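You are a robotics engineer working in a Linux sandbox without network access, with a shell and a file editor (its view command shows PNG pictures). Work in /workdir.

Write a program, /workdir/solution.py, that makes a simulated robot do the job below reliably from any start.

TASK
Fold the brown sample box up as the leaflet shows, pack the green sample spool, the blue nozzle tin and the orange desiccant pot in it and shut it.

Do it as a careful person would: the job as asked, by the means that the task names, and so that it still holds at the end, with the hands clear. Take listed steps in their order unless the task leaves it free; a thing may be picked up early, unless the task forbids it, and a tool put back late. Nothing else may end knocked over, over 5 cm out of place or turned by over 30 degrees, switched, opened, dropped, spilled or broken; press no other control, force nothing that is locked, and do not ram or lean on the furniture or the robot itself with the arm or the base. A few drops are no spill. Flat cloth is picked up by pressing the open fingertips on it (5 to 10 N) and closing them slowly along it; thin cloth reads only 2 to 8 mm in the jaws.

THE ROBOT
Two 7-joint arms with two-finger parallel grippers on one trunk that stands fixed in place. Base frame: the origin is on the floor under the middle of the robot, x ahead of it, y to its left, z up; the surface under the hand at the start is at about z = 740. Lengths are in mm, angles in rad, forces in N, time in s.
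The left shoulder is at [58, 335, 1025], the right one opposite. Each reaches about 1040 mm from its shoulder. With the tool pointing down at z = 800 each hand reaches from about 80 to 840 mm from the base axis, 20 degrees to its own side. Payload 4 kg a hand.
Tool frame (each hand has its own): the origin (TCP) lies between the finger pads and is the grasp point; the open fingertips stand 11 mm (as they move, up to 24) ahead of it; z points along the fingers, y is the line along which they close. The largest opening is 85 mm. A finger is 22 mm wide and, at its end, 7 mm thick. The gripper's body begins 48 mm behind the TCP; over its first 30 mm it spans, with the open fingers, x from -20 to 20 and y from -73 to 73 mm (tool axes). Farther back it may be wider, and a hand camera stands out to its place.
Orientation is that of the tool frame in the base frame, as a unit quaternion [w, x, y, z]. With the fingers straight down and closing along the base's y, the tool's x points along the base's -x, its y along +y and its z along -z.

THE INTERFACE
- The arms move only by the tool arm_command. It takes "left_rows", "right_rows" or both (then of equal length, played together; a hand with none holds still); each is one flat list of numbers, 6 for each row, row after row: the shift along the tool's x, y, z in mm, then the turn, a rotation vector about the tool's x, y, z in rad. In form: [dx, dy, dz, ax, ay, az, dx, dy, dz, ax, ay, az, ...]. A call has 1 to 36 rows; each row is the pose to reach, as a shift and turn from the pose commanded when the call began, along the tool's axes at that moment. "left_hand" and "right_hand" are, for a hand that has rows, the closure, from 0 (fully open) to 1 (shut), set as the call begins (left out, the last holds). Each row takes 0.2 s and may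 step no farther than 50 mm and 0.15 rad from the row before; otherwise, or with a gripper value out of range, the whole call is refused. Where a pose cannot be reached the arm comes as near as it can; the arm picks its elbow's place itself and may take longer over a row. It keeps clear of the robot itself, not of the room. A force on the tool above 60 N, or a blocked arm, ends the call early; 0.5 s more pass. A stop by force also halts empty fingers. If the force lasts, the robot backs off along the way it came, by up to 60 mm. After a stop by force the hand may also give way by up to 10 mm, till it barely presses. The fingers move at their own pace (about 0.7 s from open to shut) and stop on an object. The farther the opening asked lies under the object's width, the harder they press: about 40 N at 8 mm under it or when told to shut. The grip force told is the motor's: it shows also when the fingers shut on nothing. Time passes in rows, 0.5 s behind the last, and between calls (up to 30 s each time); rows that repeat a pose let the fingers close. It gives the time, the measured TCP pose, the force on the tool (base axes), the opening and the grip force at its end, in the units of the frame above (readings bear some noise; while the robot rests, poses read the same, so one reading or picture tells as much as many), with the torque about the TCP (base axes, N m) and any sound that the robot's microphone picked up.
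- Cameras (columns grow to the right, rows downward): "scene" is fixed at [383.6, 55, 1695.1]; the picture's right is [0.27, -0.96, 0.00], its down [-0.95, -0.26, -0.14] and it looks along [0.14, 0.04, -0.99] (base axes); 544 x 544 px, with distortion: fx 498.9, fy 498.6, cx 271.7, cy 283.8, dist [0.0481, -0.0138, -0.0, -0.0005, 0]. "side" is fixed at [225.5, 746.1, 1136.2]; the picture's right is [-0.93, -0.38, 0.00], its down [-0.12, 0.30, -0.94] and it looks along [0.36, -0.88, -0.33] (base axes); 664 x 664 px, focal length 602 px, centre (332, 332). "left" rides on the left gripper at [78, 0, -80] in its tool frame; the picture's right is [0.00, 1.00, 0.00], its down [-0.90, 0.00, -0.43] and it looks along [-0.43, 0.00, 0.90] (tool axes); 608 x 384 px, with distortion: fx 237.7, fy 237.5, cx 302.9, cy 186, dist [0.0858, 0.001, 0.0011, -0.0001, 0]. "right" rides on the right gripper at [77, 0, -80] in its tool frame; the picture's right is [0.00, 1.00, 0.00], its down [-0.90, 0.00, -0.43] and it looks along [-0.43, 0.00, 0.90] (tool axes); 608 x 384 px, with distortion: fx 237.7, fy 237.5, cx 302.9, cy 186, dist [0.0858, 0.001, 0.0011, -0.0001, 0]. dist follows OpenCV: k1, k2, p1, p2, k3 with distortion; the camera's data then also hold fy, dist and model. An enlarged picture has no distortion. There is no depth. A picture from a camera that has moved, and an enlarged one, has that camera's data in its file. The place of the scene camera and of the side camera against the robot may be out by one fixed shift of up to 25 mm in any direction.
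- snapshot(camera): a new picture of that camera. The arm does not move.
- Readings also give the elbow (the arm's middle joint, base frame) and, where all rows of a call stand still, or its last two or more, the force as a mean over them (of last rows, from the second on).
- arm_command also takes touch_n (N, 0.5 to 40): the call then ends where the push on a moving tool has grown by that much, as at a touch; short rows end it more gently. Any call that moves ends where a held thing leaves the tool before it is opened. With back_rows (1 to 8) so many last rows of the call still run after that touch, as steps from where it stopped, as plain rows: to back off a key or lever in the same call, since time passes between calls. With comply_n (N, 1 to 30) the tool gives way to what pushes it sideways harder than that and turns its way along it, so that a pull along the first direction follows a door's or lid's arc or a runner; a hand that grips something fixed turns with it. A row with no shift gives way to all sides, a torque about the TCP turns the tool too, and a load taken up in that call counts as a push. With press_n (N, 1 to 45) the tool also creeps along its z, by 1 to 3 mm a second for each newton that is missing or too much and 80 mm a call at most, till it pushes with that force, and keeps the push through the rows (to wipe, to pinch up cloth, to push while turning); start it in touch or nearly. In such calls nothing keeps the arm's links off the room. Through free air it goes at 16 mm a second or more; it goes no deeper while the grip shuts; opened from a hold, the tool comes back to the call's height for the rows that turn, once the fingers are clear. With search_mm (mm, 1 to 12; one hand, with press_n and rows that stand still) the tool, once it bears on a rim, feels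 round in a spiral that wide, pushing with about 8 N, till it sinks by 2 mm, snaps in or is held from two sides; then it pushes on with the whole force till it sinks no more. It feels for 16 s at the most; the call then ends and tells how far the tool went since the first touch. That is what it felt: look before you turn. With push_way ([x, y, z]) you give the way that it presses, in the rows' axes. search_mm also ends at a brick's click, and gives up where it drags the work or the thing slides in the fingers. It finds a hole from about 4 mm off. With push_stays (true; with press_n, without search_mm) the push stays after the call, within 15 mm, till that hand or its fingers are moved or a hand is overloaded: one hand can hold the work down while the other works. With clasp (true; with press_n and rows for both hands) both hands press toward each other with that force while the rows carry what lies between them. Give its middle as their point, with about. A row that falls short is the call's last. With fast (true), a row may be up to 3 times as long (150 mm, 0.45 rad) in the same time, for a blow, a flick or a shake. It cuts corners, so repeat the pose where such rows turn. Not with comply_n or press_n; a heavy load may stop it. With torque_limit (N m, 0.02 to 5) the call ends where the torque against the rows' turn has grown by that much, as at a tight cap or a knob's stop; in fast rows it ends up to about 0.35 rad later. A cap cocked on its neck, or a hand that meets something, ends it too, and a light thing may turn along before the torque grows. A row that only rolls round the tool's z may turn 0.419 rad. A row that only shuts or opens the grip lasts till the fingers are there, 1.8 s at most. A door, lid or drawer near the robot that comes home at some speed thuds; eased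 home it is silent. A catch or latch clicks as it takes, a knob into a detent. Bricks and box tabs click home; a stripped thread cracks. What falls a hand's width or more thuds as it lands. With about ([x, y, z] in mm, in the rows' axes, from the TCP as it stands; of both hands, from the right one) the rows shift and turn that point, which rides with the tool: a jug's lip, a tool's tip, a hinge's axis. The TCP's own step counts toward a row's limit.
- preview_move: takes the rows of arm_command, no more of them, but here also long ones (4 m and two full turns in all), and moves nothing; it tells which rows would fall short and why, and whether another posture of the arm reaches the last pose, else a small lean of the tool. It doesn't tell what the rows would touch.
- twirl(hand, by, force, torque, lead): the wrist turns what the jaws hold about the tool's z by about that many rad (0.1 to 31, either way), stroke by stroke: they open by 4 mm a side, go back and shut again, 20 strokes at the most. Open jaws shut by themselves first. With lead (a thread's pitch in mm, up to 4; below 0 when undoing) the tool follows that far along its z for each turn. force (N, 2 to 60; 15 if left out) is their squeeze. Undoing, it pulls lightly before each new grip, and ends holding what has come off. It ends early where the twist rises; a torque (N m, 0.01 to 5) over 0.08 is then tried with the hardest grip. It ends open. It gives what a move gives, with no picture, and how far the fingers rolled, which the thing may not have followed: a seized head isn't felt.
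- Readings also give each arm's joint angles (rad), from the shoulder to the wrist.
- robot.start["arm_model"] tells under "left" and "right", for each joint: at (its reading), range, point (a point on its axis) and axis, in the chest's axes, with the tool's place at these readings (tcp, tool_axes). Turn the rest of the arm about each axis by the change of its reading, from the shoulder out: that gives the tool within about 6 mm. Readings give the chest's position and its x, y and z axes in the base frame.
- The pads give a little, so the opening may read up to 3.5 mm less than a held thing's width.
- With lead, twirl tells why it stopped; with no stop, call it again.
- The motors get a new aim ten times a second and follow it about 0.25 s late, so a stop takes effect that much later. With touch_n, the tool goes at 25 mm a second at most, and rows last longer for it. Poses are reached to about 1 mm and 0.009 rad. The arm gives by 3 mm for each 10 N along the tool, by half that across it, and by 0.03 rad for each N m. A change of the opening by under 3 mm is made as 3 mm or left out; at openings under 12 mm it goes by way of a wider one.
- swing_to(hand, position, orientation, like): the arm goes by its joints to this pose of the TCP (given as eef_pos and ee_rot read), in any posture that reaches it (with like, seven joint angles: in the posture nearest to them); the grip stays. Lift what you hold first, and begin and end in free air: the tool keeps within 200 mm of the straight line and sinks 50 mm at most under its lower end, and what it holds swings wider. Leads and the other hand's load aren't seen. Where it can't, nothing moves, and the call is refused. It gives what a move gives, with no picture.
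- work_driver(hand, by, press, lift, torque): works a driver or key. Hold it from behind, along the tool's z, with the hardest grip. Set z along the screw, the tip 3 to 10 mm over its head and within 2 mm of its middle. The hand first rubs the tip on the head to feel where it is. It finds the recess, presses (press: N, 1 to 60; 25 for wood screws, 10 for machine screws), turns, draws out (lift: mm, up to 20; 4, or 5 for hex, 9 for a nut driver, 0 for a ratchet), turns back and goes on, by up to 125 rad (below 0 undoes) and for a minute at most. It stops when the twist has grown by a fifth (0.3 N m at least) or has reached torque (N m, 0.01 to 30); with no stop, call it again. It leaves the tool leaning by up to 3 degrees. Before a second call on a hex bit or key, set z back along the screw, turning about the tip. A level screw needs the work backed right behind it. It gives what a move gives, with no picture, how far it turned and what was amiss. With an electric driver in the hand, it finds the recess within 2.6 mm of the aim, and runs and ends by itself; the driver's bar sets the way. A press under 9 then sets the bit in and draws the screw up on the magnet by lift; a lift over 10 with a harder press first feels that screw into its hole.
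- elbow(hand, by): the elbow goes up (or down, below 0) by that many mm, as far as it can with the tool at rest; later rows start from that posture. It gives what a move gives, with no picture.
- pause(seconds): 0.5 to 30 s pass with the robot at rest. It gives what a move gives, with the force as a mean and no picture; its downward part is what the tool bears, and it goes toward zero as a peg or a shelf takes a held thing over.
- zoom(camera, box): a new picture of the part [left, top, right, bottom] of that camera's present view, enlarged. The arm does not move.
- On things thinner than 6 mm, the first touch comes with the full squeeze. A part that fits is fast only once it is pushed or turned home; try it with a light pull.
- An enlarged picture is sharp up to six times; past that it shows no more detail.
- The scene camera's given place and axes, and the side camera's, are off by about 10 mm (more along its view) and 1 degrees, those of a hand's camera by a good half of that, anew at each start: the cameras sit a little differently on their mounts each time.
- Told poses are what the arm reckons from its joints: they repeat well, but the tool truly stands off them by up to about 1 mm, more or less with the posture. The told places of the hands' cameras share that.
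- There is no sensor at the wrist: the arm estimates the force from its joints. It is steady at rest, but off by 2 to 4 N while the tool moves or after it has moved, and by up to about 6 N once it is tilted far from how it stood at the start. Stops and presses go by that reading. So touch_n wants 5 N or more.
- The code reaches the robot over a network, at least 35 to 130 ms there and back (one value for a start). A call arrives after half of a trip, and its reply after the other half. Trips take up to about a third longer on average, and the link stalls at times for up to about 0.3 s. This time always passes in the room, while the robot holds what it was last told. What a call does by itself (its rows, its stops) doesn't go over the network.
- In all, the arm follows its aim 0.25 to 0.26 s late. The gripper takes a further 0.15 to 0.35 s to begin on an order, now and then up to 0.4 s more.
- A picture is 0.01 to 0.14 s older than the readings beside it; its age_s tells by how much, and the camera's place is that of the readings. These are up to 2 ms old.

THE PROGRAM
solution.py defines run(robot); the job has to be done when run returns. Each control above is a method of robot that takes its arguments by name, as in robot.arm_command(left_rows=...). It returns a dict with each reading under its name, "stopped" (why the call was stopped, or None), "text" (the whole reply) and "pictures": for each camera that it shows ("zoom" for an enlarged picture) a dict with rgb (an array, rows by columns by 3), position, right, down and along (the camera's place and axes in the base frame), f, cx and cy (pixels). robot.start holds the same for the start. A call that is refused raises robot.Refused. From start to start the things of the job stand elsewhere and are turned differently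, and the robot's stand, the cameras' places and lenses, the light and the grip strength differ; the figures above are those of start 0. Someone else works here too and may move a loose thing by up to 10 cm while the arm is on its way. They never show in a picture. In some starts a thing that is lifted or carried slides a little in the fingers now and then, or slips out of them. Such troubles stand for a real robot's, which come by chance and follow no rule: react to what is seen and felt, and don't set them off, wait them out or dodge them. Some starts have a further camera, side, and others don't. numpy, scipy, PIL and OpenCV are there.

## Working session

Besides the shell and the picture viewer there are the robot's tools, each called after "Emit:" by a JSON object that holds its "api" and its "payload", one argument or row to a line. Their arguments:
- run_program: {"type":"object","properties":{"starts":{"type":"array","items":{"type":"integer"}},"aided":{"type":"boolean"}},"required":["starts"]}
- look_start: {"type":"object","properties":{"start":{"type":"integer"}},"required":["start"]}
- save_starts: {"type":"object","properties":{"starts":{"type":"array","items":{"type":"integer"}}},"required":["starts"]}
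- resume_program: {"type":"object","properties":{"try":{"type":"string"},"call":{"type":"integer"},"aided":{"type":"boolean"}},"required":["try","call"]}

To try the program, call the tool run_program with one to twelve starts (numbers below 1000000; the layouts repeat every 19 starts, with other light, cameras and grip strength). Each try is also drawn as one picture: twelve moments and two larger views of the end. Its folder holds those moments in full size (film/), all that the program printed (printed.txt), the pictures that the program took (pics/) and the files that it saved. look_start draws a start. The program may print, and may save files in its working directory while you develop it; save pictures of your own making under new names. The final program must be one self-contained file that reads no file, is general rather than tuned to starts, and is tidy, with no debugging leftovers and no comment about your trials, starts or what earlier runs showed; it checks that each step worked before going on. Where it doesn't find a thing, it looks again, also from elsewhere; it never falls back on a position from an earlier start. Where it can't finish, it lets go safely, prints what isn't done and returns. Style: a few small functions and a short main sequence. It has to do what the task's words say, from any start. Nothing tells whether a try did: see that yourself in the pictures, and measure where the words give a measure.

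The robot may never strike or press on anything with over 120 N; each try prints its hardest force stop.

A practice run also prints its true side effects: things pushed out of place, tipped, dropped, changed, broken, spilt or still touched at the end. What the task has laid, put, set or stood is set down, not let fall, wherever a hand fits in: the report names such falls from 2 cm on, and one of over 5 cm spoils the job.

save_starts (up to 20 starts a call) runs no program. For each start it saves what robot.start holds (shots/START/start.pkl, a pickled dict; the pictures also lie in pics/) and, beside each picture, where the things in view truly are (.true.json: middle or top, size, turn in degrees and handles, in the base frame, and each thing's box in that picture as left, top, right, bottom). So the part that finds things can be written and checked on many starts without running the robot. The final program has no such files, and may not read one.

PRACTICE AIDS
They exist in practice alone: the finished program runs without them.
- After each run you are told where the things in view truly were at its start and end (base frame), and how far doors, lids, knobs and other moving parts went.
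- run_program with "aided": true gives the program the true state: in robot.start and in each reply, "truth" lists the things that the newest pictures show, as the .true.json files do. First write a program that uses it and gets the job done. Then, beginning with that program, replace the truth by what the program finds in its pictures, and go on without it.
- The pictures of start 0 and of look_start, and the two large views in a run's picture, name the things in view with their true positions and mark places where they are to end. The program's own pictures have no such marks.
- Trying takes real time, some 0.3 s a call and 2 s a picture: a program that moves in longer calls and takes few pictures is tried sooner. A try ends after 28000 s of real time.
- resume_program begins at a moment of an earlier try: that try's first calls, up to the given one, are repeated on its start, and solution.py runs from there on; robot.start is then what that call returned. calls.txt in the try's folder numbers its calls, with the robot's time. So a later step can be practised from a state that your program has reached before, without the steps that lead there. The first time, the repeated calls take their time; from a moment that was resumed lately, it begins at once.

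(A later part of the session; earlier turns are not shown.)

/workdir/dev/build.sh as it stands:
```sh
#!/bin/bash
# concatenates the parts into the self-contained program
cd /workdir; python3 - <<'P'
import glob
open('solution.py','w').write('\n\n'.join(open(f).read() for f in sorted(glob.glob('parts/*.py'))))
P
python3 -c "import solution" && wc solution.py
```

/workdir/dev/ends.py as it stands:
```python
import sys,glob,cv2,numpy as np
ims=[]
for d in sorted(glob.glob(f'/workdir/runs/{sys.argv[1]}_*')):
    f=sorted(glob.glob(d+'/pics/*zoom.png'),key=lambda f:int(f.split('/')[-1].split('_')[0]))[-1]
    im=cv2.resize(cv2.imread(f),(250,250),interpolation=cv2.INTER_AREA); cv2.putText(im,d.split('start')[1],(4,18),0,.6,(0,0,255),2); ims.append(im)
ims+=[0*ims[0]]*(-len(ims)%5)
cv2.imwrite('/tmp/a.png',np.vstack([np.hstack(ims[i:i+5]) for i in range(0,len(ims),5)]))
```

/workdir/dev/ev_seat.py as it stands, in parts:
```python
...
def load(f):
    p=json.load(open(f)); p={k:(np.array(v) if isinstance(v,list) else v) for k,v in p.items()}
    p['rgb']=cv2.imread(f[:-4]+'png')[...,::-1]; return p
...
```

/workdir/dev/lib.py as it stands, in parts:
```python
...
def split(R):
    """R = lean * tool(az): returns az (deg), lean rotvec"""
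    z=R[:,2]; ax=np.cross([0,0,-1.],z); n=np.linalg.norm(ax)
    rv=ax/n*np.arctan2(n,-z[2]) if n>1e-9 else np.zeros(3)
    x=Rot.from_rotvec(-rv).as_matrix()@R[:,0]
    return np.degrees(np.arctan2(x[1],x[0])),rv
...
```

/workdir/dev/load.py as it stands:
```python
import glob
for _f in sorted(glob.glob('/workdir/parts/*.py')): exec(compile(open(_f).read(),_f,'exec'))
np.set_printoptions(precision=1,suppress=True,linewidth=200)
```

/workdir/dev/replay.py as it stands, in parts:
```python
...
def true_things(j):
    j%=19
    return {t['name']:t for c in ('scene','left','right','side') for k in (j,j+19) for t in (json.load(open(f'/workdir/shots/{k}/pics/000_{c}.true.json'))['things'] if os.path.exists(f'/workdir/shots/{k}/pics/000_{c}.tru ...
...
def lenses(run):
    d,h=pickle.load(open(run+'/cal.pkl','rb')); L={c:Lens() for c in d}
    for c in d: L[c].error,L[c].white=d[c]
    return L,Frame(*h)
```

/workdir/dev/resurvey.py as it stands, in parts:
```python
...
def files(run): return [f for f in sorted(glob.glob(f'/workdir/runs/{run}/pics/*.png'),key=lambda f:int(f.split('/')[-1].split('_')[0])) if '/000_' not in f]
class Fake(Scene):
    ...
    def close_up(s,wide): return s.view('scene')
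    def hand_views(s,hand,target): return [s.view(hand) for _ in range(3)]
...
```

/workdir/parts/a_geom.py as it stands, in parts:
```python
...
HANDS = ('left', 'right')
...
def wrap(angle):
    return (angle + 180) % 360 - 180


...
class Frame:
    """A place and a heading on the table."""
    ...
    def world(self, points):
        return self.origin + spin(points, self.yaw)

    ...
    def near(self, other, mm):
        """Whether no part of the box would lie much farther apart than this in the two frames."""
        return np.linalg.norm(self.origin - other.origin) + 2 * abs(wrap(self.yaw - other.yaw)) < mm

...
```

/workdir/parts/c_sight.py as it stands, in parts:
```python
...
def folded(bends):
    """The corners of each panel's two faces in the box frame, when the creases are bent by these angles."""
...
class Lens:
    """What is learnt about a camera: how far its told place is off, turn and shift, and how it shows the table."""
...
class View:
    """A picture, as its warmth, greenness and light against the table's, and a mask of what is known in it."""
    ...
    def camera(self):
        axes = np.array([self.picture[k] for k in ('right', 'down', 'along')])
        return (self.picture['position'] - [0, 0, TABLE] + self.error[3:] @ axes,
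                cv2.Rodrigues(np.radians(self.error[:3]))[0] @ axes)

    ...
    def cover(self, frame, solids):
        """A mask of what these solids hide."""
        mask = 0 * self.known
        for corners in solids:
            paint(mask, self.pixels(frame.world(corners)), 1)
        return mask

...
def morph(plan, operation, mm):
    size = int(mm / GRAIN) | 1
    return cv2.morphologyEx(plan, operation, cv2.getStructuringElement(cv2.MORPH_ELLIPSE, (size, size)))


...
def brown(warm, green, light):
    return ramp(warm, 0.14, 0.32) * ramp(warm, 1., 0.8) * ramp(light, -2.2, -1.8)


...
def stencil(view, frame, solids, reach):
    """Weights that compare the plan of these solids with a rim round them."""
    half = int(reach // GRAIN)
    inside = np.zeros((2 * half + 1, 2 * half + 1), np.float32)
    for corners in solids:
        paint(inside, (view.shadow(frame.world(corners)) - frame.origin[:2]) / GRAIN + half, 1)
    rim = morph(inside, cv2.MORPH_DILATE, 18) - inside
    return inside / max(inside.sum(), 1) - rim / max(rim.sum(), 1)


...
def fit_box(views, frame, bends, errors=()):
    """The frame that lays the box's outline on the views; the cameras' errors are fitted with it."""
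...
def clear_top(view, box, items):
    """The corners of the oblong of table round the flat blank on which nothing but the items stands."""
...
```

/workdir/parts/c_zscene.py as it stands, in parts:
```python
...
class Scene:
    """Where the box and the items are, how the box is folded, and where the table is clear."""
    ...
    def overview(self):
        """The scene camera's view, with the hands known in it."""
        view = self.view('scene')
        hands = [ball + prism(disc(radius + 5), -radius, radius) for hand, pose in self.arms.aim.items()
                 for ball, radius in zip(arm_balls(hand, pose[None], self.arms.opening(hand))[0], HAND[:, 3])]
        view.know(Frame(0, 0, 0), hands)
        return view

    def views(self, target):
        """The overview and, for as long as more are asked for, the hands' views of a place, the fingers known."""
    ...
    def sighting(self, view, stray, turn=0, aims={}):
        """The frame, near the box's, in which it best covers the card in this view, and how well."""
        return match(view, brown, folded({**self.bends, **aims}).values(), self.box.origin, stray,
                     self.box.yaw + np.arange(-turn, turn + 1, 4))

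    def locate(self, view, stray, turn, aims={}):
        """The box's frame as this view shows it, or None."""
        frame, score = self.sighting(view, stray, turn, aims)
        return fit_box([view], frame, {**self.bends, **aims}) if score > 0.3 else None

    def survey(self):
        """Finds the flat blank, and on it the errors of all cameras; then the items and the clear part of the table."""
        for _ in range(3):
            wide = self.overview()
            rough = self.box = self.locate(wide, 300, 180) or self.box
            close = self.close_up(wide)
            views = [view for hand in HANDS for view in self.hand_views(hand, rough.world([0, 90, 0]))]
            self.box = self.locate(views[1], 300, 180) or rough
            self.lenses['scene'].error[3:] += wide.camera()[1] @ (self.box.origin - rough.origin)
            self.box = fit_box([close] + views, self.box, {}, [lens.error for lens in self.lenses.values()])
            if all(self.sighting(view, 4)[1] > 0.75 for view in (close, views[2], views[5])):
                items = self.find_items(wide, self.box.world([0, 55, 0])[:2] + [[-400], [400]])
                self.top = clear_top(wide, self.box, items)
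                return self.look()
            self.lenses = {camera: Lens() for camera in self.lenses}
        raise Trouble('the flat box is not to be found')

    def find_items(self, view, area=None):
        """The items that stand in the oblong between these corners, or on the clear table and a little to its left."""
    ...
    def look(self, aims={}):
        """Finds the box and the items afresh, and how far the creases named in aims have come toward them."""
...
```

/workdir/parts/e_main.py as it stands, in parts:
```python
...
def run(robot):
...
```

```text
truly, parts that move: brown sample box left front ear turns from 90 (shut) to 0 (open) degrees: -0 at the start, -57.4 to 143.2 on the way, 89.5 at the end; brown sample box left side turns from 90 (shut) to 0 (open) degrees: 0 at the start, 0 to 154.1 on the way, 89.8 at the end; brown sample box left back ear turns from 90 (shut) to 0 (open) degrees: 0 at the start, -57.4 to 144.8 on the way, 89.3 at the end; brown sample box front wall turns from 90 (shut) to 0 (open) degrees: -0 at the start, -0.2 to 90.7 on the way, 89.3 at the end; brown sample box wall top turns from 90 (shut) to 0 (open) degrees: -0 at the start, -0.1 to 97.6 on the way, 91.6 at the end; brown sample box inner wall turns from 90 (shut) to 0 (open) degrees: 0 at the start, 0 to 109.3 on the way, 87.5 at the end; brown sample box right front ear turns from 90 (shut) to 0 (open) degrees: -0 at the start, -52.6 to 146.9 on the way, 89.5 at the end; brown sample box back wall turns from 90 (shut) to 0 (open) degrees: -0 at the start, -0.5 to 90.7 on the way, 87.1 at the end
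The box is folded, packed and shut.

start 122: the program ran to its end; ended at 771 s after 377 calls; force stops 0; side effects: none; picture: runs/154_start122/film.png
truly, at the start (base frame, mm): brown sample box middle [595.0, 10.0, 742.0], turned 0.0 degrees; green sample spool middle [362.0, 5.0, 752.0], turned 90.0 degrees; brown sample box inside top [595.0, 12.0, 743.0], turned 0.0 degrees; blue nozzle tin middle [411.0, -289.0, 750.0], turned -151.0 degrees; orange desiccant pot middle [367.0, -93.0, 754.0], turned 97.0 degrees; brown sample box left lid wing middle [493.0, 187.0, 743.0], turned to 0.0 degrees (shut 90.0, open 0.0); brown sample box left back ear middle [483.0, 99.0, 742.0], turned to 0.0 degrees (shut 90.0, open 0.0); brown sample box left side middle [483.0, 10.0, 742.0], turned to -0.0 degrees (shut 90.0, open 0.0); brown sample box lid middle [595.0, 184.0, 743.0], turned to 0.2 degrees (shut 90.0, open 0.0); brown sample box back wall middle [595.0, 100.0, 742.0], turned to 0.5 degrees (shut 90.0, open 0.0); brown sample box left front ear middle [483.0, -82.0, 742.0], turned to 0.0 degrees (shut 90.0, open 0.0); brown sample box inner wall middle [595.0, -127.0, 742.0], turned to 0.0 degrees (shut 90.0, open 0.0); brown sample box lid flap middle [595.0, 264.0, 744.0], turned to -0.0 degrees (shut 90.0, open 0.0); brown sample box wall top middle [595.0, -104.0, 742.0], turned to 0.0 degrees (shut 90.0, open 0.0); brown sample box front wall middle [595.0, -80.0, 742.0], turned to 0.0 degrees (shut 90.0, open 0.0); brown sample box right lid wing middle [698.0, 187.0, 743.0], turned to 0.0 degrees (shut 90.0, open 0.0)
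truly, at the end (base frame, mm): brown sample box middle [444.0, -65.0, 741.0], turned -10.0 degrees; green sample spool middle [398.0, -47.0, 755.0], turned 80.0 degrees; brown sample box inside top [444.0, -64.0, 743.0], turned -10.0 degrees; blue nozzle tin middle [494.0, -68.0, 753.0], turned -100.0 degrees; orange desiccant pot middle [454.0, -45.0, 757.0], turned 86.0 degrees; yellow cloth middle [563.0, 429.0, 758.0], its own corners [[491.0, 500.0, 743.0], [561.0, 422.0, 743.0], [688.0, 384.0, 743.0], [494.0, 416.0, 743.0]], 25% lying open; brown sample box wall top middle [432.0, -130.0, 783.0], turned to 85.5 degrees (shut 90.0, open 0.0); brown sample box front wall middle [431.0, -134.0, 762.0], turned to 89.3 degrees (shut 90.0, open 0.0); brown sample box left front ear middle [367.0, -118.0, 762.0], turned to 89.5 degrees (shut 90.0, open 0.0); brown sample box inner wall middle [432.0, -127.0, 763.0], turned to 93.5 degrees (shut 90.0, open 0.0); brown sample box lid flap middle [433.0, -122.0, 763.0], turned to 85.1 degrees (shut 90.0, open 0.0); brown sample box right front ear middle [496.0, -142.0, 762.0], turned to 89.5 degrees (shut 90.0, open 0.0); brown sample box lid middle [445.0, -59.0, 781.0], turned to 94.3 degrees (shut 90.0, open 0.0); brown sample box left side middle [353.0, -49.0, 762.0], turned to 89.5 degrees (shut 90.0, open 0.0); brown sample box left lid wing middle [359.0, -45.0, 766.0], turned to 90.0 degrees (shut 90.0, open 0.0); brown sample box right side middle [534.0, -82.0, 762.0], turned to 89.9 degrees (shut 90.0, open 0.0)
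truly, parts that move: brown sample box left lid wing turns from 90 (shut) to 0 (open) degrees: 0 at the start, -0.1 to 163.1 on the way, 90 at the end; brown sample box left back ear turns from 90 (shut) to 0 (open) degrees: 0 at the start, -51.1 to 143.2 on the way, 89.3 at the end; brown sample box left side turns from 90 (shut) to 0 (open) degrees: -0 at the start, -0 to 152.3 on the way, 89.5 at the end; brown sample box lid turns from 90 (shut) to 0 (open) degrees: 0.2 at the start, -13.9 to 94.3 on the way, 94.3 at the end; brown sample box back wall turns from 90 (shut) to 0 (open) degrees: 0.5 at the start, -0.3 to 90.7 on the way, 86.9 at the end; brown sample box left front ear turns from 90 (shut) to 0 (open) degrees: 0 at the start, -51.1 to 141.5 on the way, 89.5 at the end; brown sample box inner wall turns from 90 (shut) to 0 (open) degrees: 0 at the start, 0 to 109 on the way, 93.5 at the end; brown sample box lid flap turns from 90 (shut) to 0 (open) degrees: -0 at the start, -0 to 105.7 on the way, 85.1 at the end
The box is folded, packed and shut.
```

```bash
cd /workdir; ls runs/154_start111/pics | grep png | head -30; cat dev/resurvey.py; python3 - <<'P'
import cv2,glob,numpy as np
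fs=sorted(glob.glob('/workdir/runs/154_start111/pics/*.png'))
fs=[f for f in fs if not f.split('/')[-1].startswith('000')][:8]
print(fs)
ims=[cv2.imread(f) for f in fs]
top=np.hstack([cv2.resize(i,(456,456)) for i in ims[:2]]+[np.zeros((456,456,3),np.uint8)])
rows=[np.hstack([cv2.resize(i,(456,288)) for i in ims[k:k+3]]) for k in (2,5)]
cv2.imwrite('/tmp/a.png',np.vstack([top]+rows))
P
```

```text
000_left.png
000_right.png
000_scene.png
000_side.png
003_scene.png
004_zoom.png
006_left.png
009_left.png
013_left.png
017_right.png
019_right.png
023_right.png
025_scene.png
026_zoom.png
028_left.png
031_left.png
035_left.png
039_right.png
041_right.png
045_right.png
047_scene.png
048_zoom.png
050_left.png
053_left.png
057_left.png
061_right.png
063_right.png
067_right.png
"""Replays Scene.survey on the recorded pictures of a run."""
import sys; sys.path.insert(0,'/workdir/dev')
from load import *
import json
def pic(f):
    p=json.load(open(f[:-3]+'json')); p={k:(np.array(v) if isinstance(v,list) else v) for k,v in p.items()}
    p['rgb']=cv2.imread(f)[...,::-1]; return p
def files(run): return [f for f in sorted(glob.glob(f'/workdir/runs/{run}/pics/*.png'),key=lambda f:int(f.split('/')[-1].split('_')[0])) if '/000_' not in f]
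class Fake(Scene):
    def __init__(s,run):
        super().__init__(type('A',(),{})()); s.fs=files(run); s.log=[]
        s.arms.aim={h:np.r_[PARK[h],bearing(PARK[h]-SHOULDER[h]),0,0] for h in HANDS}; s.arms.opening=lambda h:85
    def view(s,camera):
        f=s.fs.pop(0); assert camera in f or 'zoom' in f,(camera,f); v=View(pic(f),s.lenses[camera]); s.log.append(v); return v
    def close_up(s,wide): return s.view('scene')
    def hand_views(s,hand,target): return [s.view(hand) for _ in range(3)]
if __name__=='__main__':
    S=Fake(sys.argv[1]); S.survey()
    print(S.box.origin,S.box.yaw,S.top,{n:f.origin for n,f in S.items.items()},[l.error for l in S.lenses.values()])
    import off; T=off.true_things(int(sys.argv[1].split('start')[1])); print({n:T[n]['centre'] for n in ITEMS},off.TOPS[int(sys.argv[1].split('start')[1])%19])
    for v in (S.log[0],S.log[8]):
        q=np.r_[T[POT]['centre'][:2],0]; u=v.pixels(q+[0,0,28]).astype(int); print('known',v.known[u[1],u[0]],'tones',v.tones[u[1]-7,u[0]]*100,v.tones[u[1]-25,u[0]]*100)
        k=v.known; v.known=0*k; print(match(v,white,[ITEMS[POT].shape],q,16,[0])[1]); v.known=k
    v=S.log[8]; cv2.imwrite('/tmp/a.png',np.hstack([S.log[0].picture['rgb'][...,::-1],(v.picture['rgb'][...,::-1]*(1-.5*v.known[...,None])).astype(np.uint8)]))
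['/workdir/runs/154_start111/pics/003_scene.png', '/workdir/runs/154_start111/pics/004_zoom.png', '/workdir/runs/154_start111/pics/006_left.png', '/workdir/runs/154_start111/pics/009_left.png', '/workdir/runs/154_start111/pics/013_left.png', '/workdir/runs/154_start111/pics/017_right.png', '/workdir/runs/154_start111/pics/019_right.png', '/workdir/runs/154_start111/pics/023_right.png']
```

View /tmp/a.png

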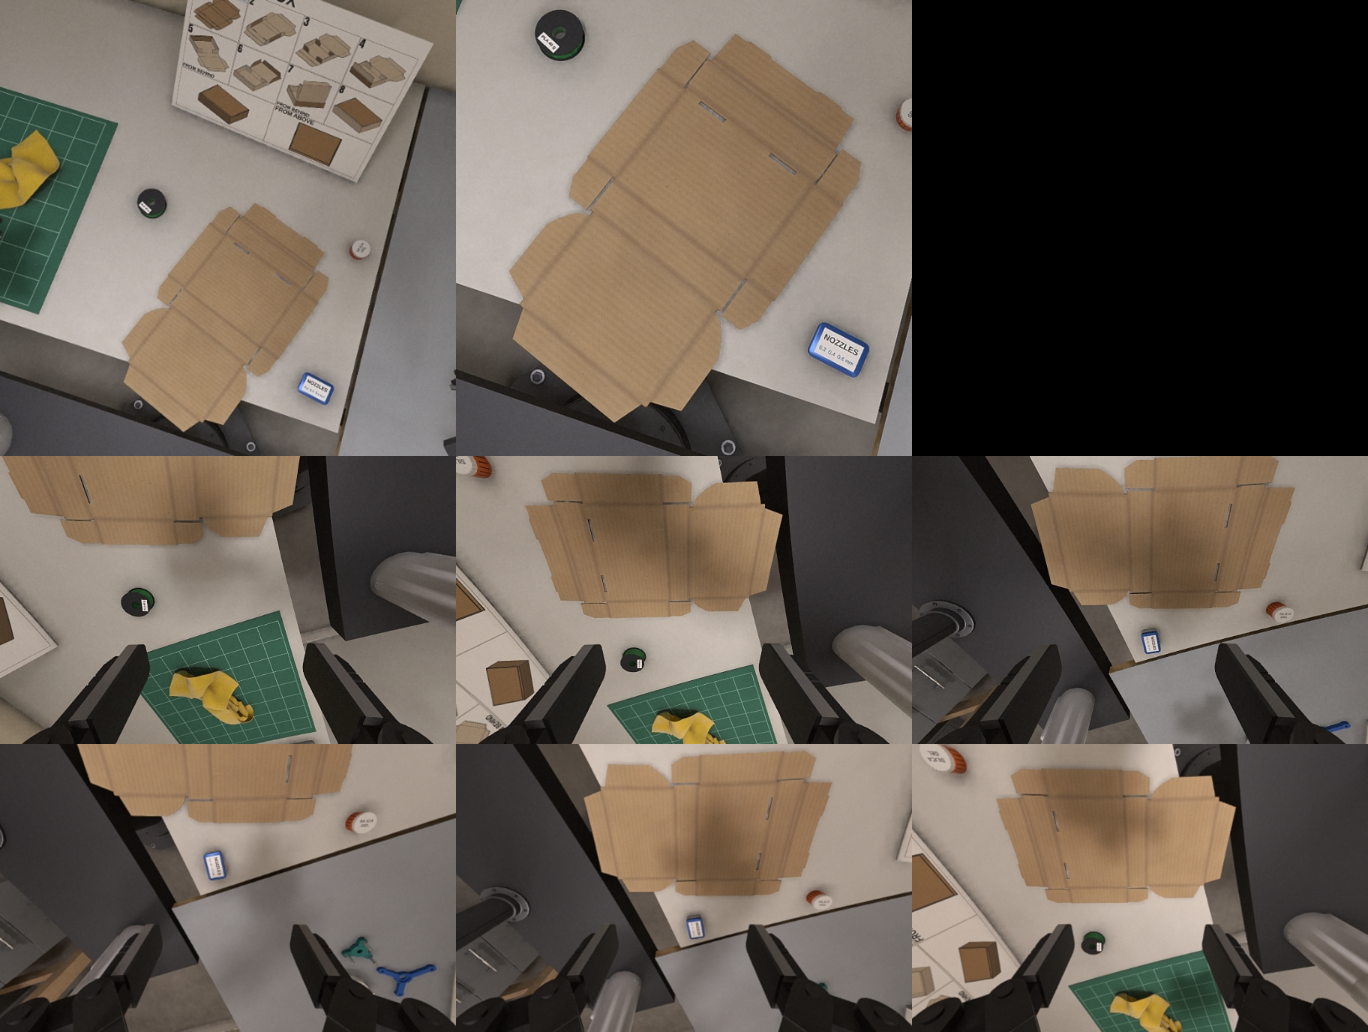

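```bash
cd /workdir && cat > /tmp/t.py <<'P'
import sys; sys.path.insert(0,'/workdir/dev')
from resurvey import *
S=Fake(sys.argv[1])
sg=Scene.sighting
def sg2(s,view,stray,*a):
    r=sg(s,view,stray,*a)
    if stray==4: print('score',round(r[1],2),'white',[None if l.white is None else (l.white*100).round() for l in s.lenses.values()])
    return r
Scene.sighting=sg2
try: S.survey()
except Trouble as t: print(t)
for v in S.log[:8]:
    p=v.picture; V=View(p,Lens()); L=Lens(); View(p,L); print('own white',L.white*100)
P
python3 /tmp/t.py 154_start111
```

```text
score 0.69 white [array([  9.,  -0., 511.], dtype=float32), array([ 14.,   0., 505.], dtype=float32), array([  8.,  -1., 486.], dtype=float32)]
score 0.53 white [array([  9.,  -0., 511.], dtype=float32), array([ 13.,   0., 502.], dtype=float32), array([ 14.,  -1., 502.], dtype=float32)]
score 0.65 white [array([  9.,  -0., 511.], dtype=float32), array([ 14.,   0., 510.], dtype=float32), array([  8.,  -1., 499.], dtype=float32)]
the flat box is not to be found
own white [  8.8  -0.3 510.5]
own white [  8.3  -0.3 516.4]
own white [ 13.6   0.2 504.5]
own white [ 13.8   0.2 510.7]
own white [  7.3  -0.3 496.4]
own white [  8.2  -1.1 486.4]
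own white [ 13.5  -0.7 504.8]
own white [ 16.1  -0.4 513.2]
```

```bash
cd /workdir && cat > /tmp/t.py <<'P'
import sys; sys.path.insert(0,'/workdir/dev')
from resurvey import *
S=Fake(sys.argv[1])
lo=Scene.locate
def lo2(s,view,stray,turn,aims={}):
    f,sc=s.sighting(view,stray,turn,aims); r=lo(s,view,stray,turn,aims); print('locate',f.origin,f.yaw,round(sc,2),r and (r.origin,r.yaw)); return r
Scene.locate=lo2
sg=Scene.sighting; out=[]
def sg2(s,view,stray,*a):
    r=sg(s,view,stray,*a)
    if stray==4:
        print('score',round(r[1],2),s.box.origin,s.box.yaw,[l.error for l in s.lenses.values()])
        if not out:
          for v in s.log[1:8]:
            b=np.uint8(255*brown(*cv2.split(v.tones))); c=np.uint8(255*v.cover(s.box,folded({}).values()))
            out.append(cv2.resize(np.dstack([c//2,b,b]),(456,300)))
    return r
Scene.sighting=sg2
try: S.survey()
except Trouble as t: print(t)
out+=[0*out[0]]*2
cv2.imwrite('/tmp/a.png',np.vstack([np.hstack(out[i:i+3]) for i in (0,3,6)]))
P
python3 /tmp/t.py 154_start111
```

```text
locate [444. -28.   0.] 72 0.89 (array([442.1, -31.9,   0. ]), np.float64(70.00810897914008))
locate [324.1   4.1   0. ] 242.00810897914008 0.54 (array([323.9,   3.9,   0. ]), np.float64(240.48509726691665))
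score 0.69 [327.4  11.4   0. ] 247.4275032409457 [array([ 0.5,  0.3,  0.3, -1.5,  4.3, -0.8]), array([ 0.1, -0.2, -0.1,  3.7, -0.4, -7.2]), array([ -0.1,   0.1,  -0.3,   0.8,   1.1, -21.6])]
locate [443.4 -28.6   0. ] 71.4275032409457 0.92 (array([442. , -31.9,   0. ]), np.float64(70.04784002773796))
locate [318.    6.1   0. ] 242.04784002773795 0.54 (array([323.9,   9. ,   0. ]), np.float64(247.75149843022493))
score 0.53 [336.3   4.3   0. ] 250.87113530478427 [array([  0.5,   0.4,   0.3,  -1.4,   1.7, -18.7]), array([-0.2, -0.1,  0.2,  4.6, -3.8, 18.2]), array([ 0. ,  0. ,  0.1,  0.3, -4.1, -1.3])]
locate [442.3 -29.7   0. ] 70.87113530478427 0.94 (array([442.1, -31.9,   0. ]), np.float64(70.02557810288052))
locate [324.1   4.1   0. ] 242.0255781028805 0.54 (array([324. ,   3.4,   0. ]), np.float64(240.63671873620416))
score 0.65 [335.8   3.5   0. ] 250.5840891039387 [array([ 0.2,  0.1,  0.1, -0.1,  1.8, -2.5]), array([-0. , -0.2, -0. ,  2.7, -5.6, 17.7]), array([-0. , -0. ,  0.1, -0. , -2.6, -0.5])]
the flat box is not to be found
```

View /tmp/a.png

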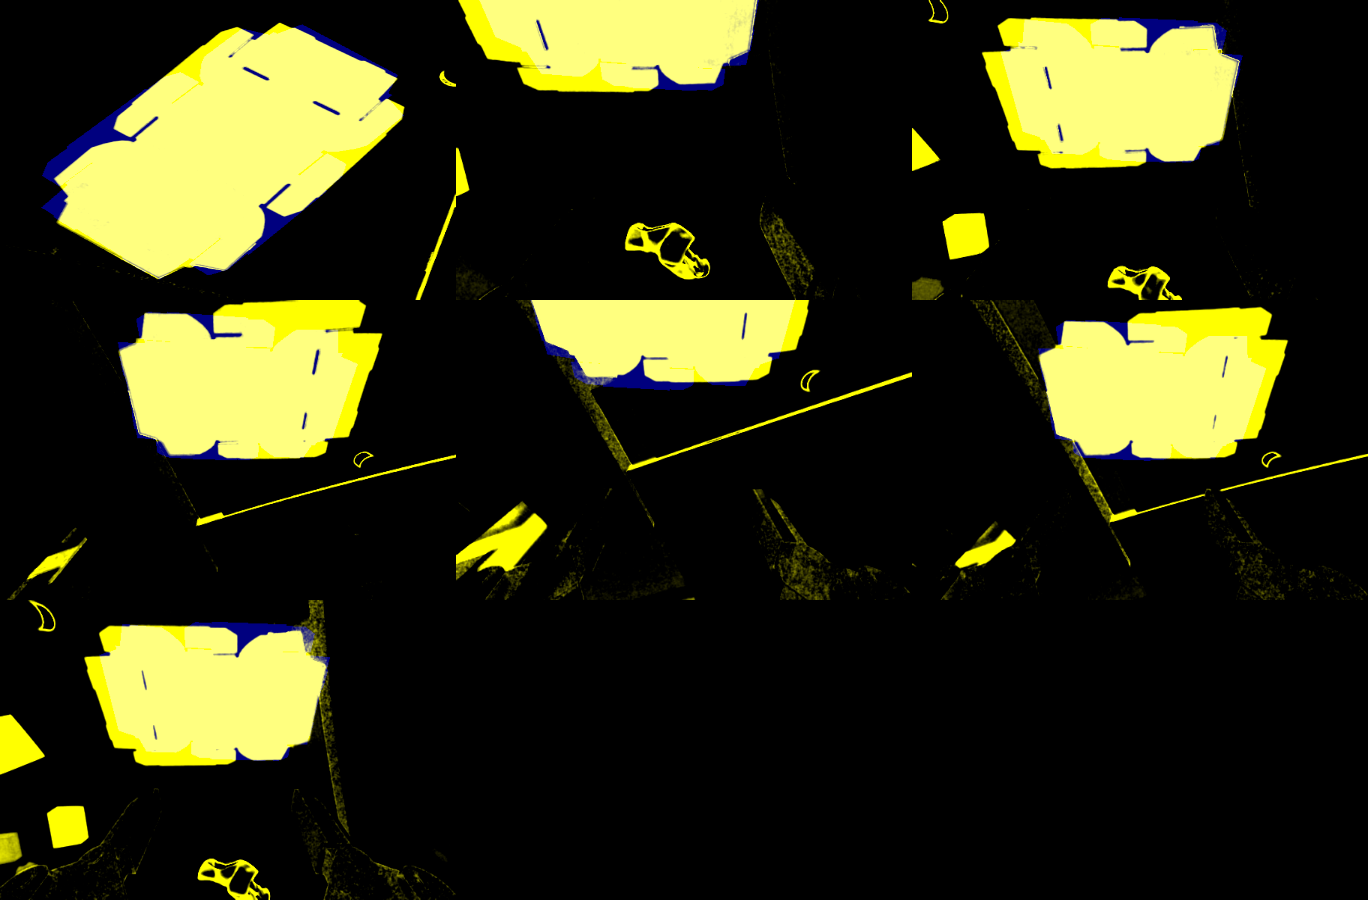

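```bash
cd /workdir && cat > /tmp/t.py <<'P'
import sys; sys.path.insert(0,'/workdir/dev')
from resurvey import *
S=Fake('154_start111')
wide=S.overview(); rough=S.box=S.locate(wide,300,180); close=S.close_up(wide); views=[v for h in HANDS for v in S.hand_views(h,0)]
for v in views:
    f,sc=S.sighting(v,300,0); print(f.origin,f.yaw,round(sc,2))
b=fit_box([close]+views,rough,{},[l.error for l in S.lenses.values()]); S.box=b
print(b.origin,b.yaw,[l.error for l in S.lenses.values()],[round(S.sighting(v,4)[1],2) for v in [close]+views])
P
python3 /tmp/t.py; ls runs | wc -l; cat dev/off.py | head -30; nproc; sed -n 1,112p parts/a_geom.py
```

```text
[492.1  28.1   0. ] 70.00810897914008 0.43
[468.1 -23.9   0. ] 70.00810897914008 0.47
[456.1 -23.9   0. ] 70.00810897914008 0.5
[422.1 -99.9   0. ] 70.00810897914008 0.41
[448.1 -27.9   0. ] 70.00810897914008 0.91
[450.1 -19.9   0. ] 70.00810897914008 0.88
[449.5 -24.3   0. ] 70.47743729151811 [array([-0.5,  0.2,  0.3, -1.6, -0.7, -5.2]), array([ 0.1, -0.3, -0.1,  1.5, -5.6, 15.9]), array([-0.1, -0.2, -0.4, -3.4, -2.4, -2.2])] [0.96, 0.45, 0.94, 0.95, 0.39, 0.91, 0.88]
276
from replay import *
CLOTH={}
def layout(j):
    T=true_things(j); S=Scene(None); b=T['brown sample box']; S.box=Frame(*b['centre'][:2],b['yaw'])
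    S.items={n:Frame(*T[n]['centre'][:2],T[n]['yaw']) for n in ITEMS}
    S.top=np.array(TOPS[j%19],float).reshape(2,2); return S
def measure(j):
    out=[]
    for k in (j,j+19):
        s=pickle.load(open(f'/workdir/shots/{k}/start.pkl','rb')); T=true_things(j); L=Lens(); v=View(s['pictures']['scene'],L)
        b=T['brown sample box']; H=Frame(*b['centre'][:2],b['yaw'])
        F,_=match(v,brown,list(folded({}).values()),H.origin,50,H.yaw+np.arange(-2,3)); L.error[3:]=v.camera()[1]@(H.origin-F.origin)
        out.append(v)
    return out
TOPS=[(f,r,b,r+588) for f,r,b in [(310,-260,805),(310,-260,802),(408,-210,902),(408,-260,927),(458,-310,952),(358,-310,855),(258,-210,758),(408,-310,935),(310,-360,805),(258,-160,712),(258,-260,760),(358,-260,860),(408,-210,895),(358,-160,864),(358,-260,850),(408,-260,875),(258,-260,743),(408,-160,925),(358,-210,840)]]
def costs(S,steps):
    o=[]
    for k,*a in steps:
        try: t=k(S,*a); o.append(f'{t.hand[0]}{t.cost:.0f}')
        except Trouble as e: o.append('X'+str(e)[3])
    return o
2
"""Folds the sample box, packs it and shuts it.

The cameras find the flat blank and the items.  Each fold is then a step in which one hand
holds the card while the other bends a panel past its place, since card springs back.
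After each step the hands leave and a picture tells whether it has to be done again.

Lengths are in mm, angles in degrees, and heights count from the table top.  The box
frame has its origin in the middle of the box's floor, x to the right, y toward the lid.
A pose is [x, y, z, heading, lean x, lean y]: the tip of the shut fingers, the side
that the hand's camera is on, and the way that the hand leans over from upright.
"""
import contextlib
import copy
import itertools
import re
from collections import namedtuple

import cv2
import numpy as np
from scipy.optimize import least_squares
from scipy.spatial.transform import Rotation

HANDS = ('left', 'right')
TABLE = 740.
TIP = 24.           # the shut fingertips stand this far ahead of the TCP
FINGER = 11.        # half the width of a finger


class Trouble(Exception):
    """A step did not go as planned."""


# ---------------------------------------------------------------- geometry

def sin(angle):
    return np.sin(np.radians(angle))


def cos(angle):
    return np.cos(np.radians(angle))


def wrap(angle):
    return (angle + 180) % 360 - 180


def bearing(vector):
    return np.degrees(np.arctan2(vector[..., 1], vector[..., 0]))


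def unit(angle):
    return np.array([cos(angle), sin(angle)])


def spin(points, angle):
    """Points turned about the upright axis."""
    points = np.array(points, float)
    points[..., :2] = points[..., :2] @ np.array([unit(angle), unit(angle + 90)])
    return points


def tool_axes(poses):
    """The tool's axes, as columns, for one pose or many."""
    heading, lean_x, lean_y = np.radians(np.asarray(poses, float)[..., 3:]).T
    zero = 0 * heading
    lean = Rotation.from_rotvec(np.transpose([-lean_y, lean_x, zero]))
    return (lean * Rotation.from_rotvec(np.transpose([zero, zero, heading]))).as_matrix() * [1, -1, -1]


def turn_vectors(turns):
    """Rotation vectors for a series of turns, which go on past half a turn without jumping."""
    quats = Rotation.from_matrix(turns).as_quat()
    quats *= np.c_[np.cumprod(np.sign(np.sum(quats * np.vstack([[0, 0, 0, 1], quats[:-1]]), 1)))]
    return 2 * quats[:, :3] / np.sinc(np.arccos(np.clip(quats[:, 3:], -1, 1)) / np.pi)


def raised(pose, height):
    return np.r_[pose[:2], max(pose[2], height), pose[3:]]


def refine(path, step=45., turn=8.):
    """The path cut into pieces no longer than step and turn, without its first pose."""
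    pieces = []
    for a, b in zip(path[:-1], path[1:]):
        d = b - a
        n = int(max(np.linalg.norm(d[:3]) / step, (abs(d[3]) + np.linalg.norm(d[4:])) / turn)) + 1
        pieces.append(np.linspace(a, b, n + 1)[1:])
    return np.concatenate(pieces)


class Frame:
    """A place and a heading on the table."""

    def __init__(self, x, y, yaw):
        self.origin, self.yaw = np.array([x, y, 0.]), yaw

    def world(self, points):
        return self.origin + spin(points, self.yaw)

    def local(self, points):
        return spin(np.asarray(points) - self.origin, -self.yaw)

    def part(self, x, y, yaw):
        """The frame that stands at x, y and yaw in this one."""
        return Frame(*self.world([x, y, 0])[:2], self.yaw + yaw)

    def near(self, other, mm):
        """Whether no part of the box would lie much farther apart than this in the two frames."""
        return np.linalg.norm(self.origin - other.origin) + 2 * abs(wrap(self.yaw - other.yaw)) < mm

    def pose(self, point, heading, lean=(0, 0)):
        return np.r_[self.world(point), self.yaw + heading, spin(lean, self.yaw)]
```

```bash
cd /workdir && cp parts/c_zscene.py /tmp/c_zscene_old.py && python3 - <<'P'
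p='parts/c_zscene.py'; s=open(p).read()
old=s[s.index("            self.box = self.locate(views[1], 300, 180) or rough"):s.index("            self.lenses = {camera: Lens() for camera in self.lenses}")]
new='''            middle = np.median([self.sighting(view, 300)[0].origin for view in views], axis=0)
            self.lenses['scene'].error[3:] += wide.camera()[1] @ (middle - rough.origin)
            errors = [lens.error for lens in self.lenses.values()]
            self.box = surveyed = fit_box([close] + views, Frame(*middle[:2], rough.yaw), {}, errors)
            if all(self.sighting(view, 4)[1] > 0.75 for view in (close, views[2], views[5])):
                items = self.find_items(wide, self.box.world([0, 55, 0])[:2] + [[-400], [400]])
                self.top = clear_top(wide, self.box, items)
                self.look()
                if self.box.near(surveyed, 6):
                    return
'''
open(p,'w').write(s.replace(old,new))
P
cat > dev/ev_survey.py <<'P'
"""Replays the first pass of the survey on recorded runs, with extra camera errors."""
import sys; sys.path.insert(0,'/workdir/dev')
import resurvey
from resurvey import *
import off,time
from multiprocessing import Pool
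cv2.setNumThreads(1)
GAIN=float(sys.argv[1]); OLD=len(sys.argv)>2
if OLD:
    g=dict(vars(sys.modules['load'])); exec(open('/tmp/c_zscene_old.py').read(),g); Scene.survey=g['Scene'].survey
def one(run):
    n=int(run.split('start')[1]); rng=np.random.default_rng(n); S=Fake(run); S.fs=S.fs[:10]
    ex={c:rng.normal(0,1,3)*np.array([4,4,8])*GAIN*(2 if c=='scene' else 1) for c in ('scene','left','right')}
    view=S.view
    def v2(c):
        v=view(c); p=v.picture; p['position']=p['position']+ex[c]@np.array([p[k] for k in('right','down','along')]); return v
    S.view=v2; sc=[]; sg=S.sighting
    def sg2(view,stray,*a):
        r=sg(view,stray,*a)
        if stray==4: sc.append(round(r[1],2))
        return r
    S.sighting=sg2; lk=S.look; mv=[]
    def lk2(*a):
        b=S.box; lk(*a); mv.append(round(np.linalg.norm(b.origin-S.box.origin)+2*abs(wrap(b.yaw-S.box.yaw)),1))
    S.look=lk2
    try: S.survey(); ok=1
    except (Trouble,AssertionError,IndexError): ok=0
    b=off.true_things(n)['brown sample box']
    return run,ok,(S.box.origin[:2]-b['centre'][:2]).round(1),round(wrap(S.box.yaw-b['yaw']),1),sc,mv,[round(l.error[5]) for l in S.lenses.values()]
if __name__=='__main__':
    runs={}
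    for d in sorted(glob.glob('/workdir/runs/1[0-9][0-9]_*')):
        r=d.split('/')[-1]; f=[x.split('_')[-1][:-4] for x in files(r)[:10]]
        if f==['scene','zoom']+['left']*3+['right']*3+['scene','zoom']: runs[r.split('start')[1]]=r
    res=Pool(2).map(one,list(runs.values()))
    for r in res:
        if not r[1] or np.linalg.norm(r[2])>3.5 or min(r[4])<.82: print(*r)
    ok=[r for r in res if r[1]]; e=np.array([np.linalg.norm(r[2]) for r in ok])
    print(len(ok),'of',len(res),'err mean',e.mean(),'max',e.max(),'moved max',max(r[5][0] for r in ok),'along sd',np.std([r[6] for r in ok],0),abs(np.array([r[6] for r in ok])).max(0))
P
time OMP_NUM_THREADS=1 python3 dev/ev_survey.py 0
```

```text
103_start46 0 [-13.3 -17.3] 0.5 [0.97, 0.95, 0.75] [] [0, 0, 0]
114_start65 1 [0.  0.9] 0.4 [0.97, 0.96, 0.79] [np.float64(0.0)] [11, -1, -3]
125_start85 1 [-0.4  0.4] 0.2 [0.97, 0.92, 0.78] [np.float64(0.2)] [7, 1, 1]
154_start122 0 [-5.1  8.9] -0.1 [0.97, 0.95, 0.71] [] [0, 0, 0]
105 of 107 err mean 1.262074964399661 max 3.361547262794322 moved max 0.4 along sd [10.8  6.   6.9] [27 16 26]
real	3m35.774s
user	6m37.658s
sys	0m6.506s
```

```bash
cd /workdir && python3 - <<'P'
p='parts/c_zscene.py'; s=open(p).read()
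old="            if all(self.sighting(view, 4)[1] > 0.75 for view in (close, views[2], views[5])):\n"
new="            if all(any(self.sighting(view, 4)[1] > 0.75 for view in own) for own in ([close], views[:3], views[3:])):\n"
open(p,'w').write(s.replace(old,new))
P
cat > /tmp/t.py <<'P'
import sys; sys.path.insert(0,'/workdir/dev')
from resurvey import *
for r in ['103_start46','114_start65','125_start85','154_start122','154_start111']:
    S=Fake(r); S.look=lambda:None; S.survey(); print(r,S.box.origin,S.box.yaw,[round(S.sighting(v,4)[1],2) for v in S.log[1:8]],len(S.log))
P
python3 /tmp/t.py; sed -i 's/min(r\[4\])<.82/r[4][0]<.85/' dev/ev_survey.py; time OMP_NUM_THREADS=1 python3 dev/ev_survey.py 1
```

```text
103_start46 [595.1  10.6   0. ] 0.3556421328675662 [0.97, 0.93, 0.96, 0.95, 0.89, 0.96, 0.75] 8
114_start65 [595.   10.9   0. ] 0.39165252088827907 [0.97, 0.93, 0.97, 0.96, 0.92, 0.96, 0.79] 8
125_start85 [506.7 125.3   0. ] -19.819487701296232 [0.97, 0.85, 0.96, 0.92, 0.87, 0.96, 0.78] 8
154_start122 [595.7   9.6   0. ] 0.1843874427970422 [0.97, 0.92, 0.96, 0.95, 0.92, 0.96, 0.71] 8
154_start111 [449.5 -24.3   0. ] 70.47887459299093 [0.96, 0.45, 0.94, 0.95, 0.39, 0.91, 0.88] 8
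103_start40 0 [145.1  32.7] -171.4 [0.5] [] [0, 0, 0]
108_start47 0 [ 83.4 143.9] -179.1 [0.56] [] [0, 0, 0]
125_start92 0 [-125.9   51.8] 169.2 [0.49] [] [0, 0, 0]
133_start1103 0 [135.9 -22.6] 176.9 [0.51] [] [0, 0, 0]
133_start1113 1 [-3.7  0.6] -0.2 [0.97, 0.36, 0.88, 0.3, 0.93] [np.float64(0.1)] [-20, 2, 5]
103 of 107 err mean 1.2795472128727154 max 3.7483329627982624 moved max 1.9 along sd [18.6  9.6 11.6] [55 26 31]
real	3m33.733s
user	6m41.266s
sys	0m5.829s
```

```bash
cd /workdir && python3 - <<'P'
p='parts/c_sight.py'; s=open(p).read()
s=s.replace('''"""Weights that compare the plan of these solids with a rim round them."""''','''"""Weights that compare the plan of these solids with a rim round them, wider till the camera's error is known."""''')
s=s.replace("rim = morph(inside, cv2.MORPH_DILATE, 18) - inside","rim = morph(inside, cv2.MORPH_DILATE, 18 if view.error.any() else 54) - inside")
open(p,'w').write(s)
P
time OMP_NUM_THREADS=1 python3 dev/ev_survey.py 1
```

```text
133_start1113 1 [-3.7  0.6] -0.2 [0.97, 0.36, 0.88, 0.3, 0.93] [np.float64(0.0)] [-20, 2, 5]
107 of 107 err mean 1.263483274108117 max 3.7483329627982624 moved max 1.9 along sd [19.8  9.6 11.4] [55 26 31]
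real	3m47.100s
user	7m3.711s
sys	0m5.479s
```

```bash
cd /workdir && time OMP_NUM_THREADS=1 python3 dev/ev_survey.py 2
```

```text
114_start63 0 [-53.3   2.4] -0.4 [0.52] [] [0, 0, 0]
115_start69 0 [ -5.9 -13.4] 0.3 [0.85, 0.42, 0.92, 0.09, 0.72, 0.9] [np.float64(15.4)] [0, 0, 0]
116_start77 1 [-0.7  0.6] -0.4 [0.83, 0.47, 0.95, 0.24, 0.86] [np.float64(0.1)] [-1, 7, 38]
116_start91 0 [-18.7 -17.4] -0.9 [0.73] [] [0, 0, 0]
125_start92 0 [28.  44.3] -0.9 [0.44] [] [0, 0, 0]
133_start1113 1 [-3.7  0.6] -0.2 [0.97, 0.36, 0.88, 0.3, 0.93] [np.float64(0.0)] [-29, -5, 10]
140_start95 0 [  9.4 -20.3] 0.3 [0.78, 0.41, 0.92, 0.54, 0.93] [np.float64(22.7)] [0, 0, 0]
152_start201 0 [-64.2 -33.2] 0.1 [0.51] [] [0, 0, 0]
152_start204 0 [11.5 12.3] -0.6 [0.75] [] [0, 0, 0]
148_start205 0 [ 13.4 -15.3] -0.0 [0.88, 0.79, 0.1, 0.75, 0.93] [np.float64(19.9)] [0, 0, 0]
99 of 107 err mean 1.2339473477353862 max 3.7483329627982624 moved max 2.8 along sd [28.3 17.2 18.8] [62 47 48]
real	3m51.748s
user	7m14.128s
sys	0m5.160s
```

```bash
cd /workdir && time OMP_NUM_THREADS=1 python3 dev/ev_survey.py 0; cat > /tmp/t.py <<'P'
import sys; sys.path.insert(0,'/workdir/dev')
from resurvey import *
import off,pickle,time
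from multiprocessing import Pool
cv2.setNumThreads(1)
def one(d):
    n=int(d.split('/')[-1]); s=pickle.load(open(d+'/start.pkl','rb')); S=Scene(None); v=View(s['pictures']['scene'],S.lenses['scene'])
    t=time.time(); f,sc=S.sighting(v,300,180); t=time.time()-t; b=off.true_things(n)['brown sample box']
    return n,np.linalg.norm(f.origin[:2]-b['centre'][:2]),abs(wrap(f.yaw-b['yaw'])),sc,t
res=np.array(Pool(2).map(one,sorted(glob.glob('/workdir/shots/*'))))
print(len(res),res.max(0),res.min(0)); print(res[(res[:,1]>45)|(res[:,2]>6)])
P
OMP_NUM_THREADS=1 python3 /tmp/t.py
```

```text
107 of 107 err mean 1.252031859284089 max 3.361547262794322 moved max 0.4 along sd [11.   6.   6.9] [27 16 26]
178 [1138.    65.     3.     1.     1.3] [0.  1.4 0.  0.6 1. ]
[[1120.    65.     0.     1.     1.1]]
real	3m48.068s
user	7m5.678s
sys	0m5.624s
```

```bash
cd /workdir && dev/build.sh && awk 'length>120' solution.py | wc -l && cp solution.py backup/solution_16b.py
sed -n '/def survey/,/def find_items/p' solution.py; python3 dev/ends.py 154
```

```text
 1549  9172 73928 solution.py
0
    def survey(self):
        """Finds the flat blank, and on it the errors of all cameras; then the items and the clear part of the table."""
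        for _ in range(3):
            wide = self.overview()
            rough = self.box = self.locate(wide, 300, 180) or self.box
            close = self.close_up(wide)
            views = [view for hand in HANDS for view in self.hand_views(hand, rough.world([0, 90, 0]))]
            middle = np.median([self.sighting(view, 300)[0].origin for view in views], axis=0)
            self.lenses['scene'].error[3:] += wide.camera()[1] @ (middle - rough.origin)
            errors = [lens.error for lens in self.lenses.values()]
            self.box = surveyed = fit_box([close] + views, Frame(*middle[:2], rough.yaw), {}, errors)
            if all(any(self.sighting(view, 4)[1] > 0.75 for view in own) for own in ([close], views[:3], views[3:])):
                items = self.find_items(wide, self.box.world([0, 55, 0])[:2] + [[-400], [400]])
                self.top = clear_top(wide, self.box, items)
                self.look()
                if self.box.near(surveyed, 6):
                    return
            self.lenses = {camera: Lens() for camera in self.lenses}
        raise Trouble('the flat box is not to be found')

    def find_items(self, view, area=None):
```

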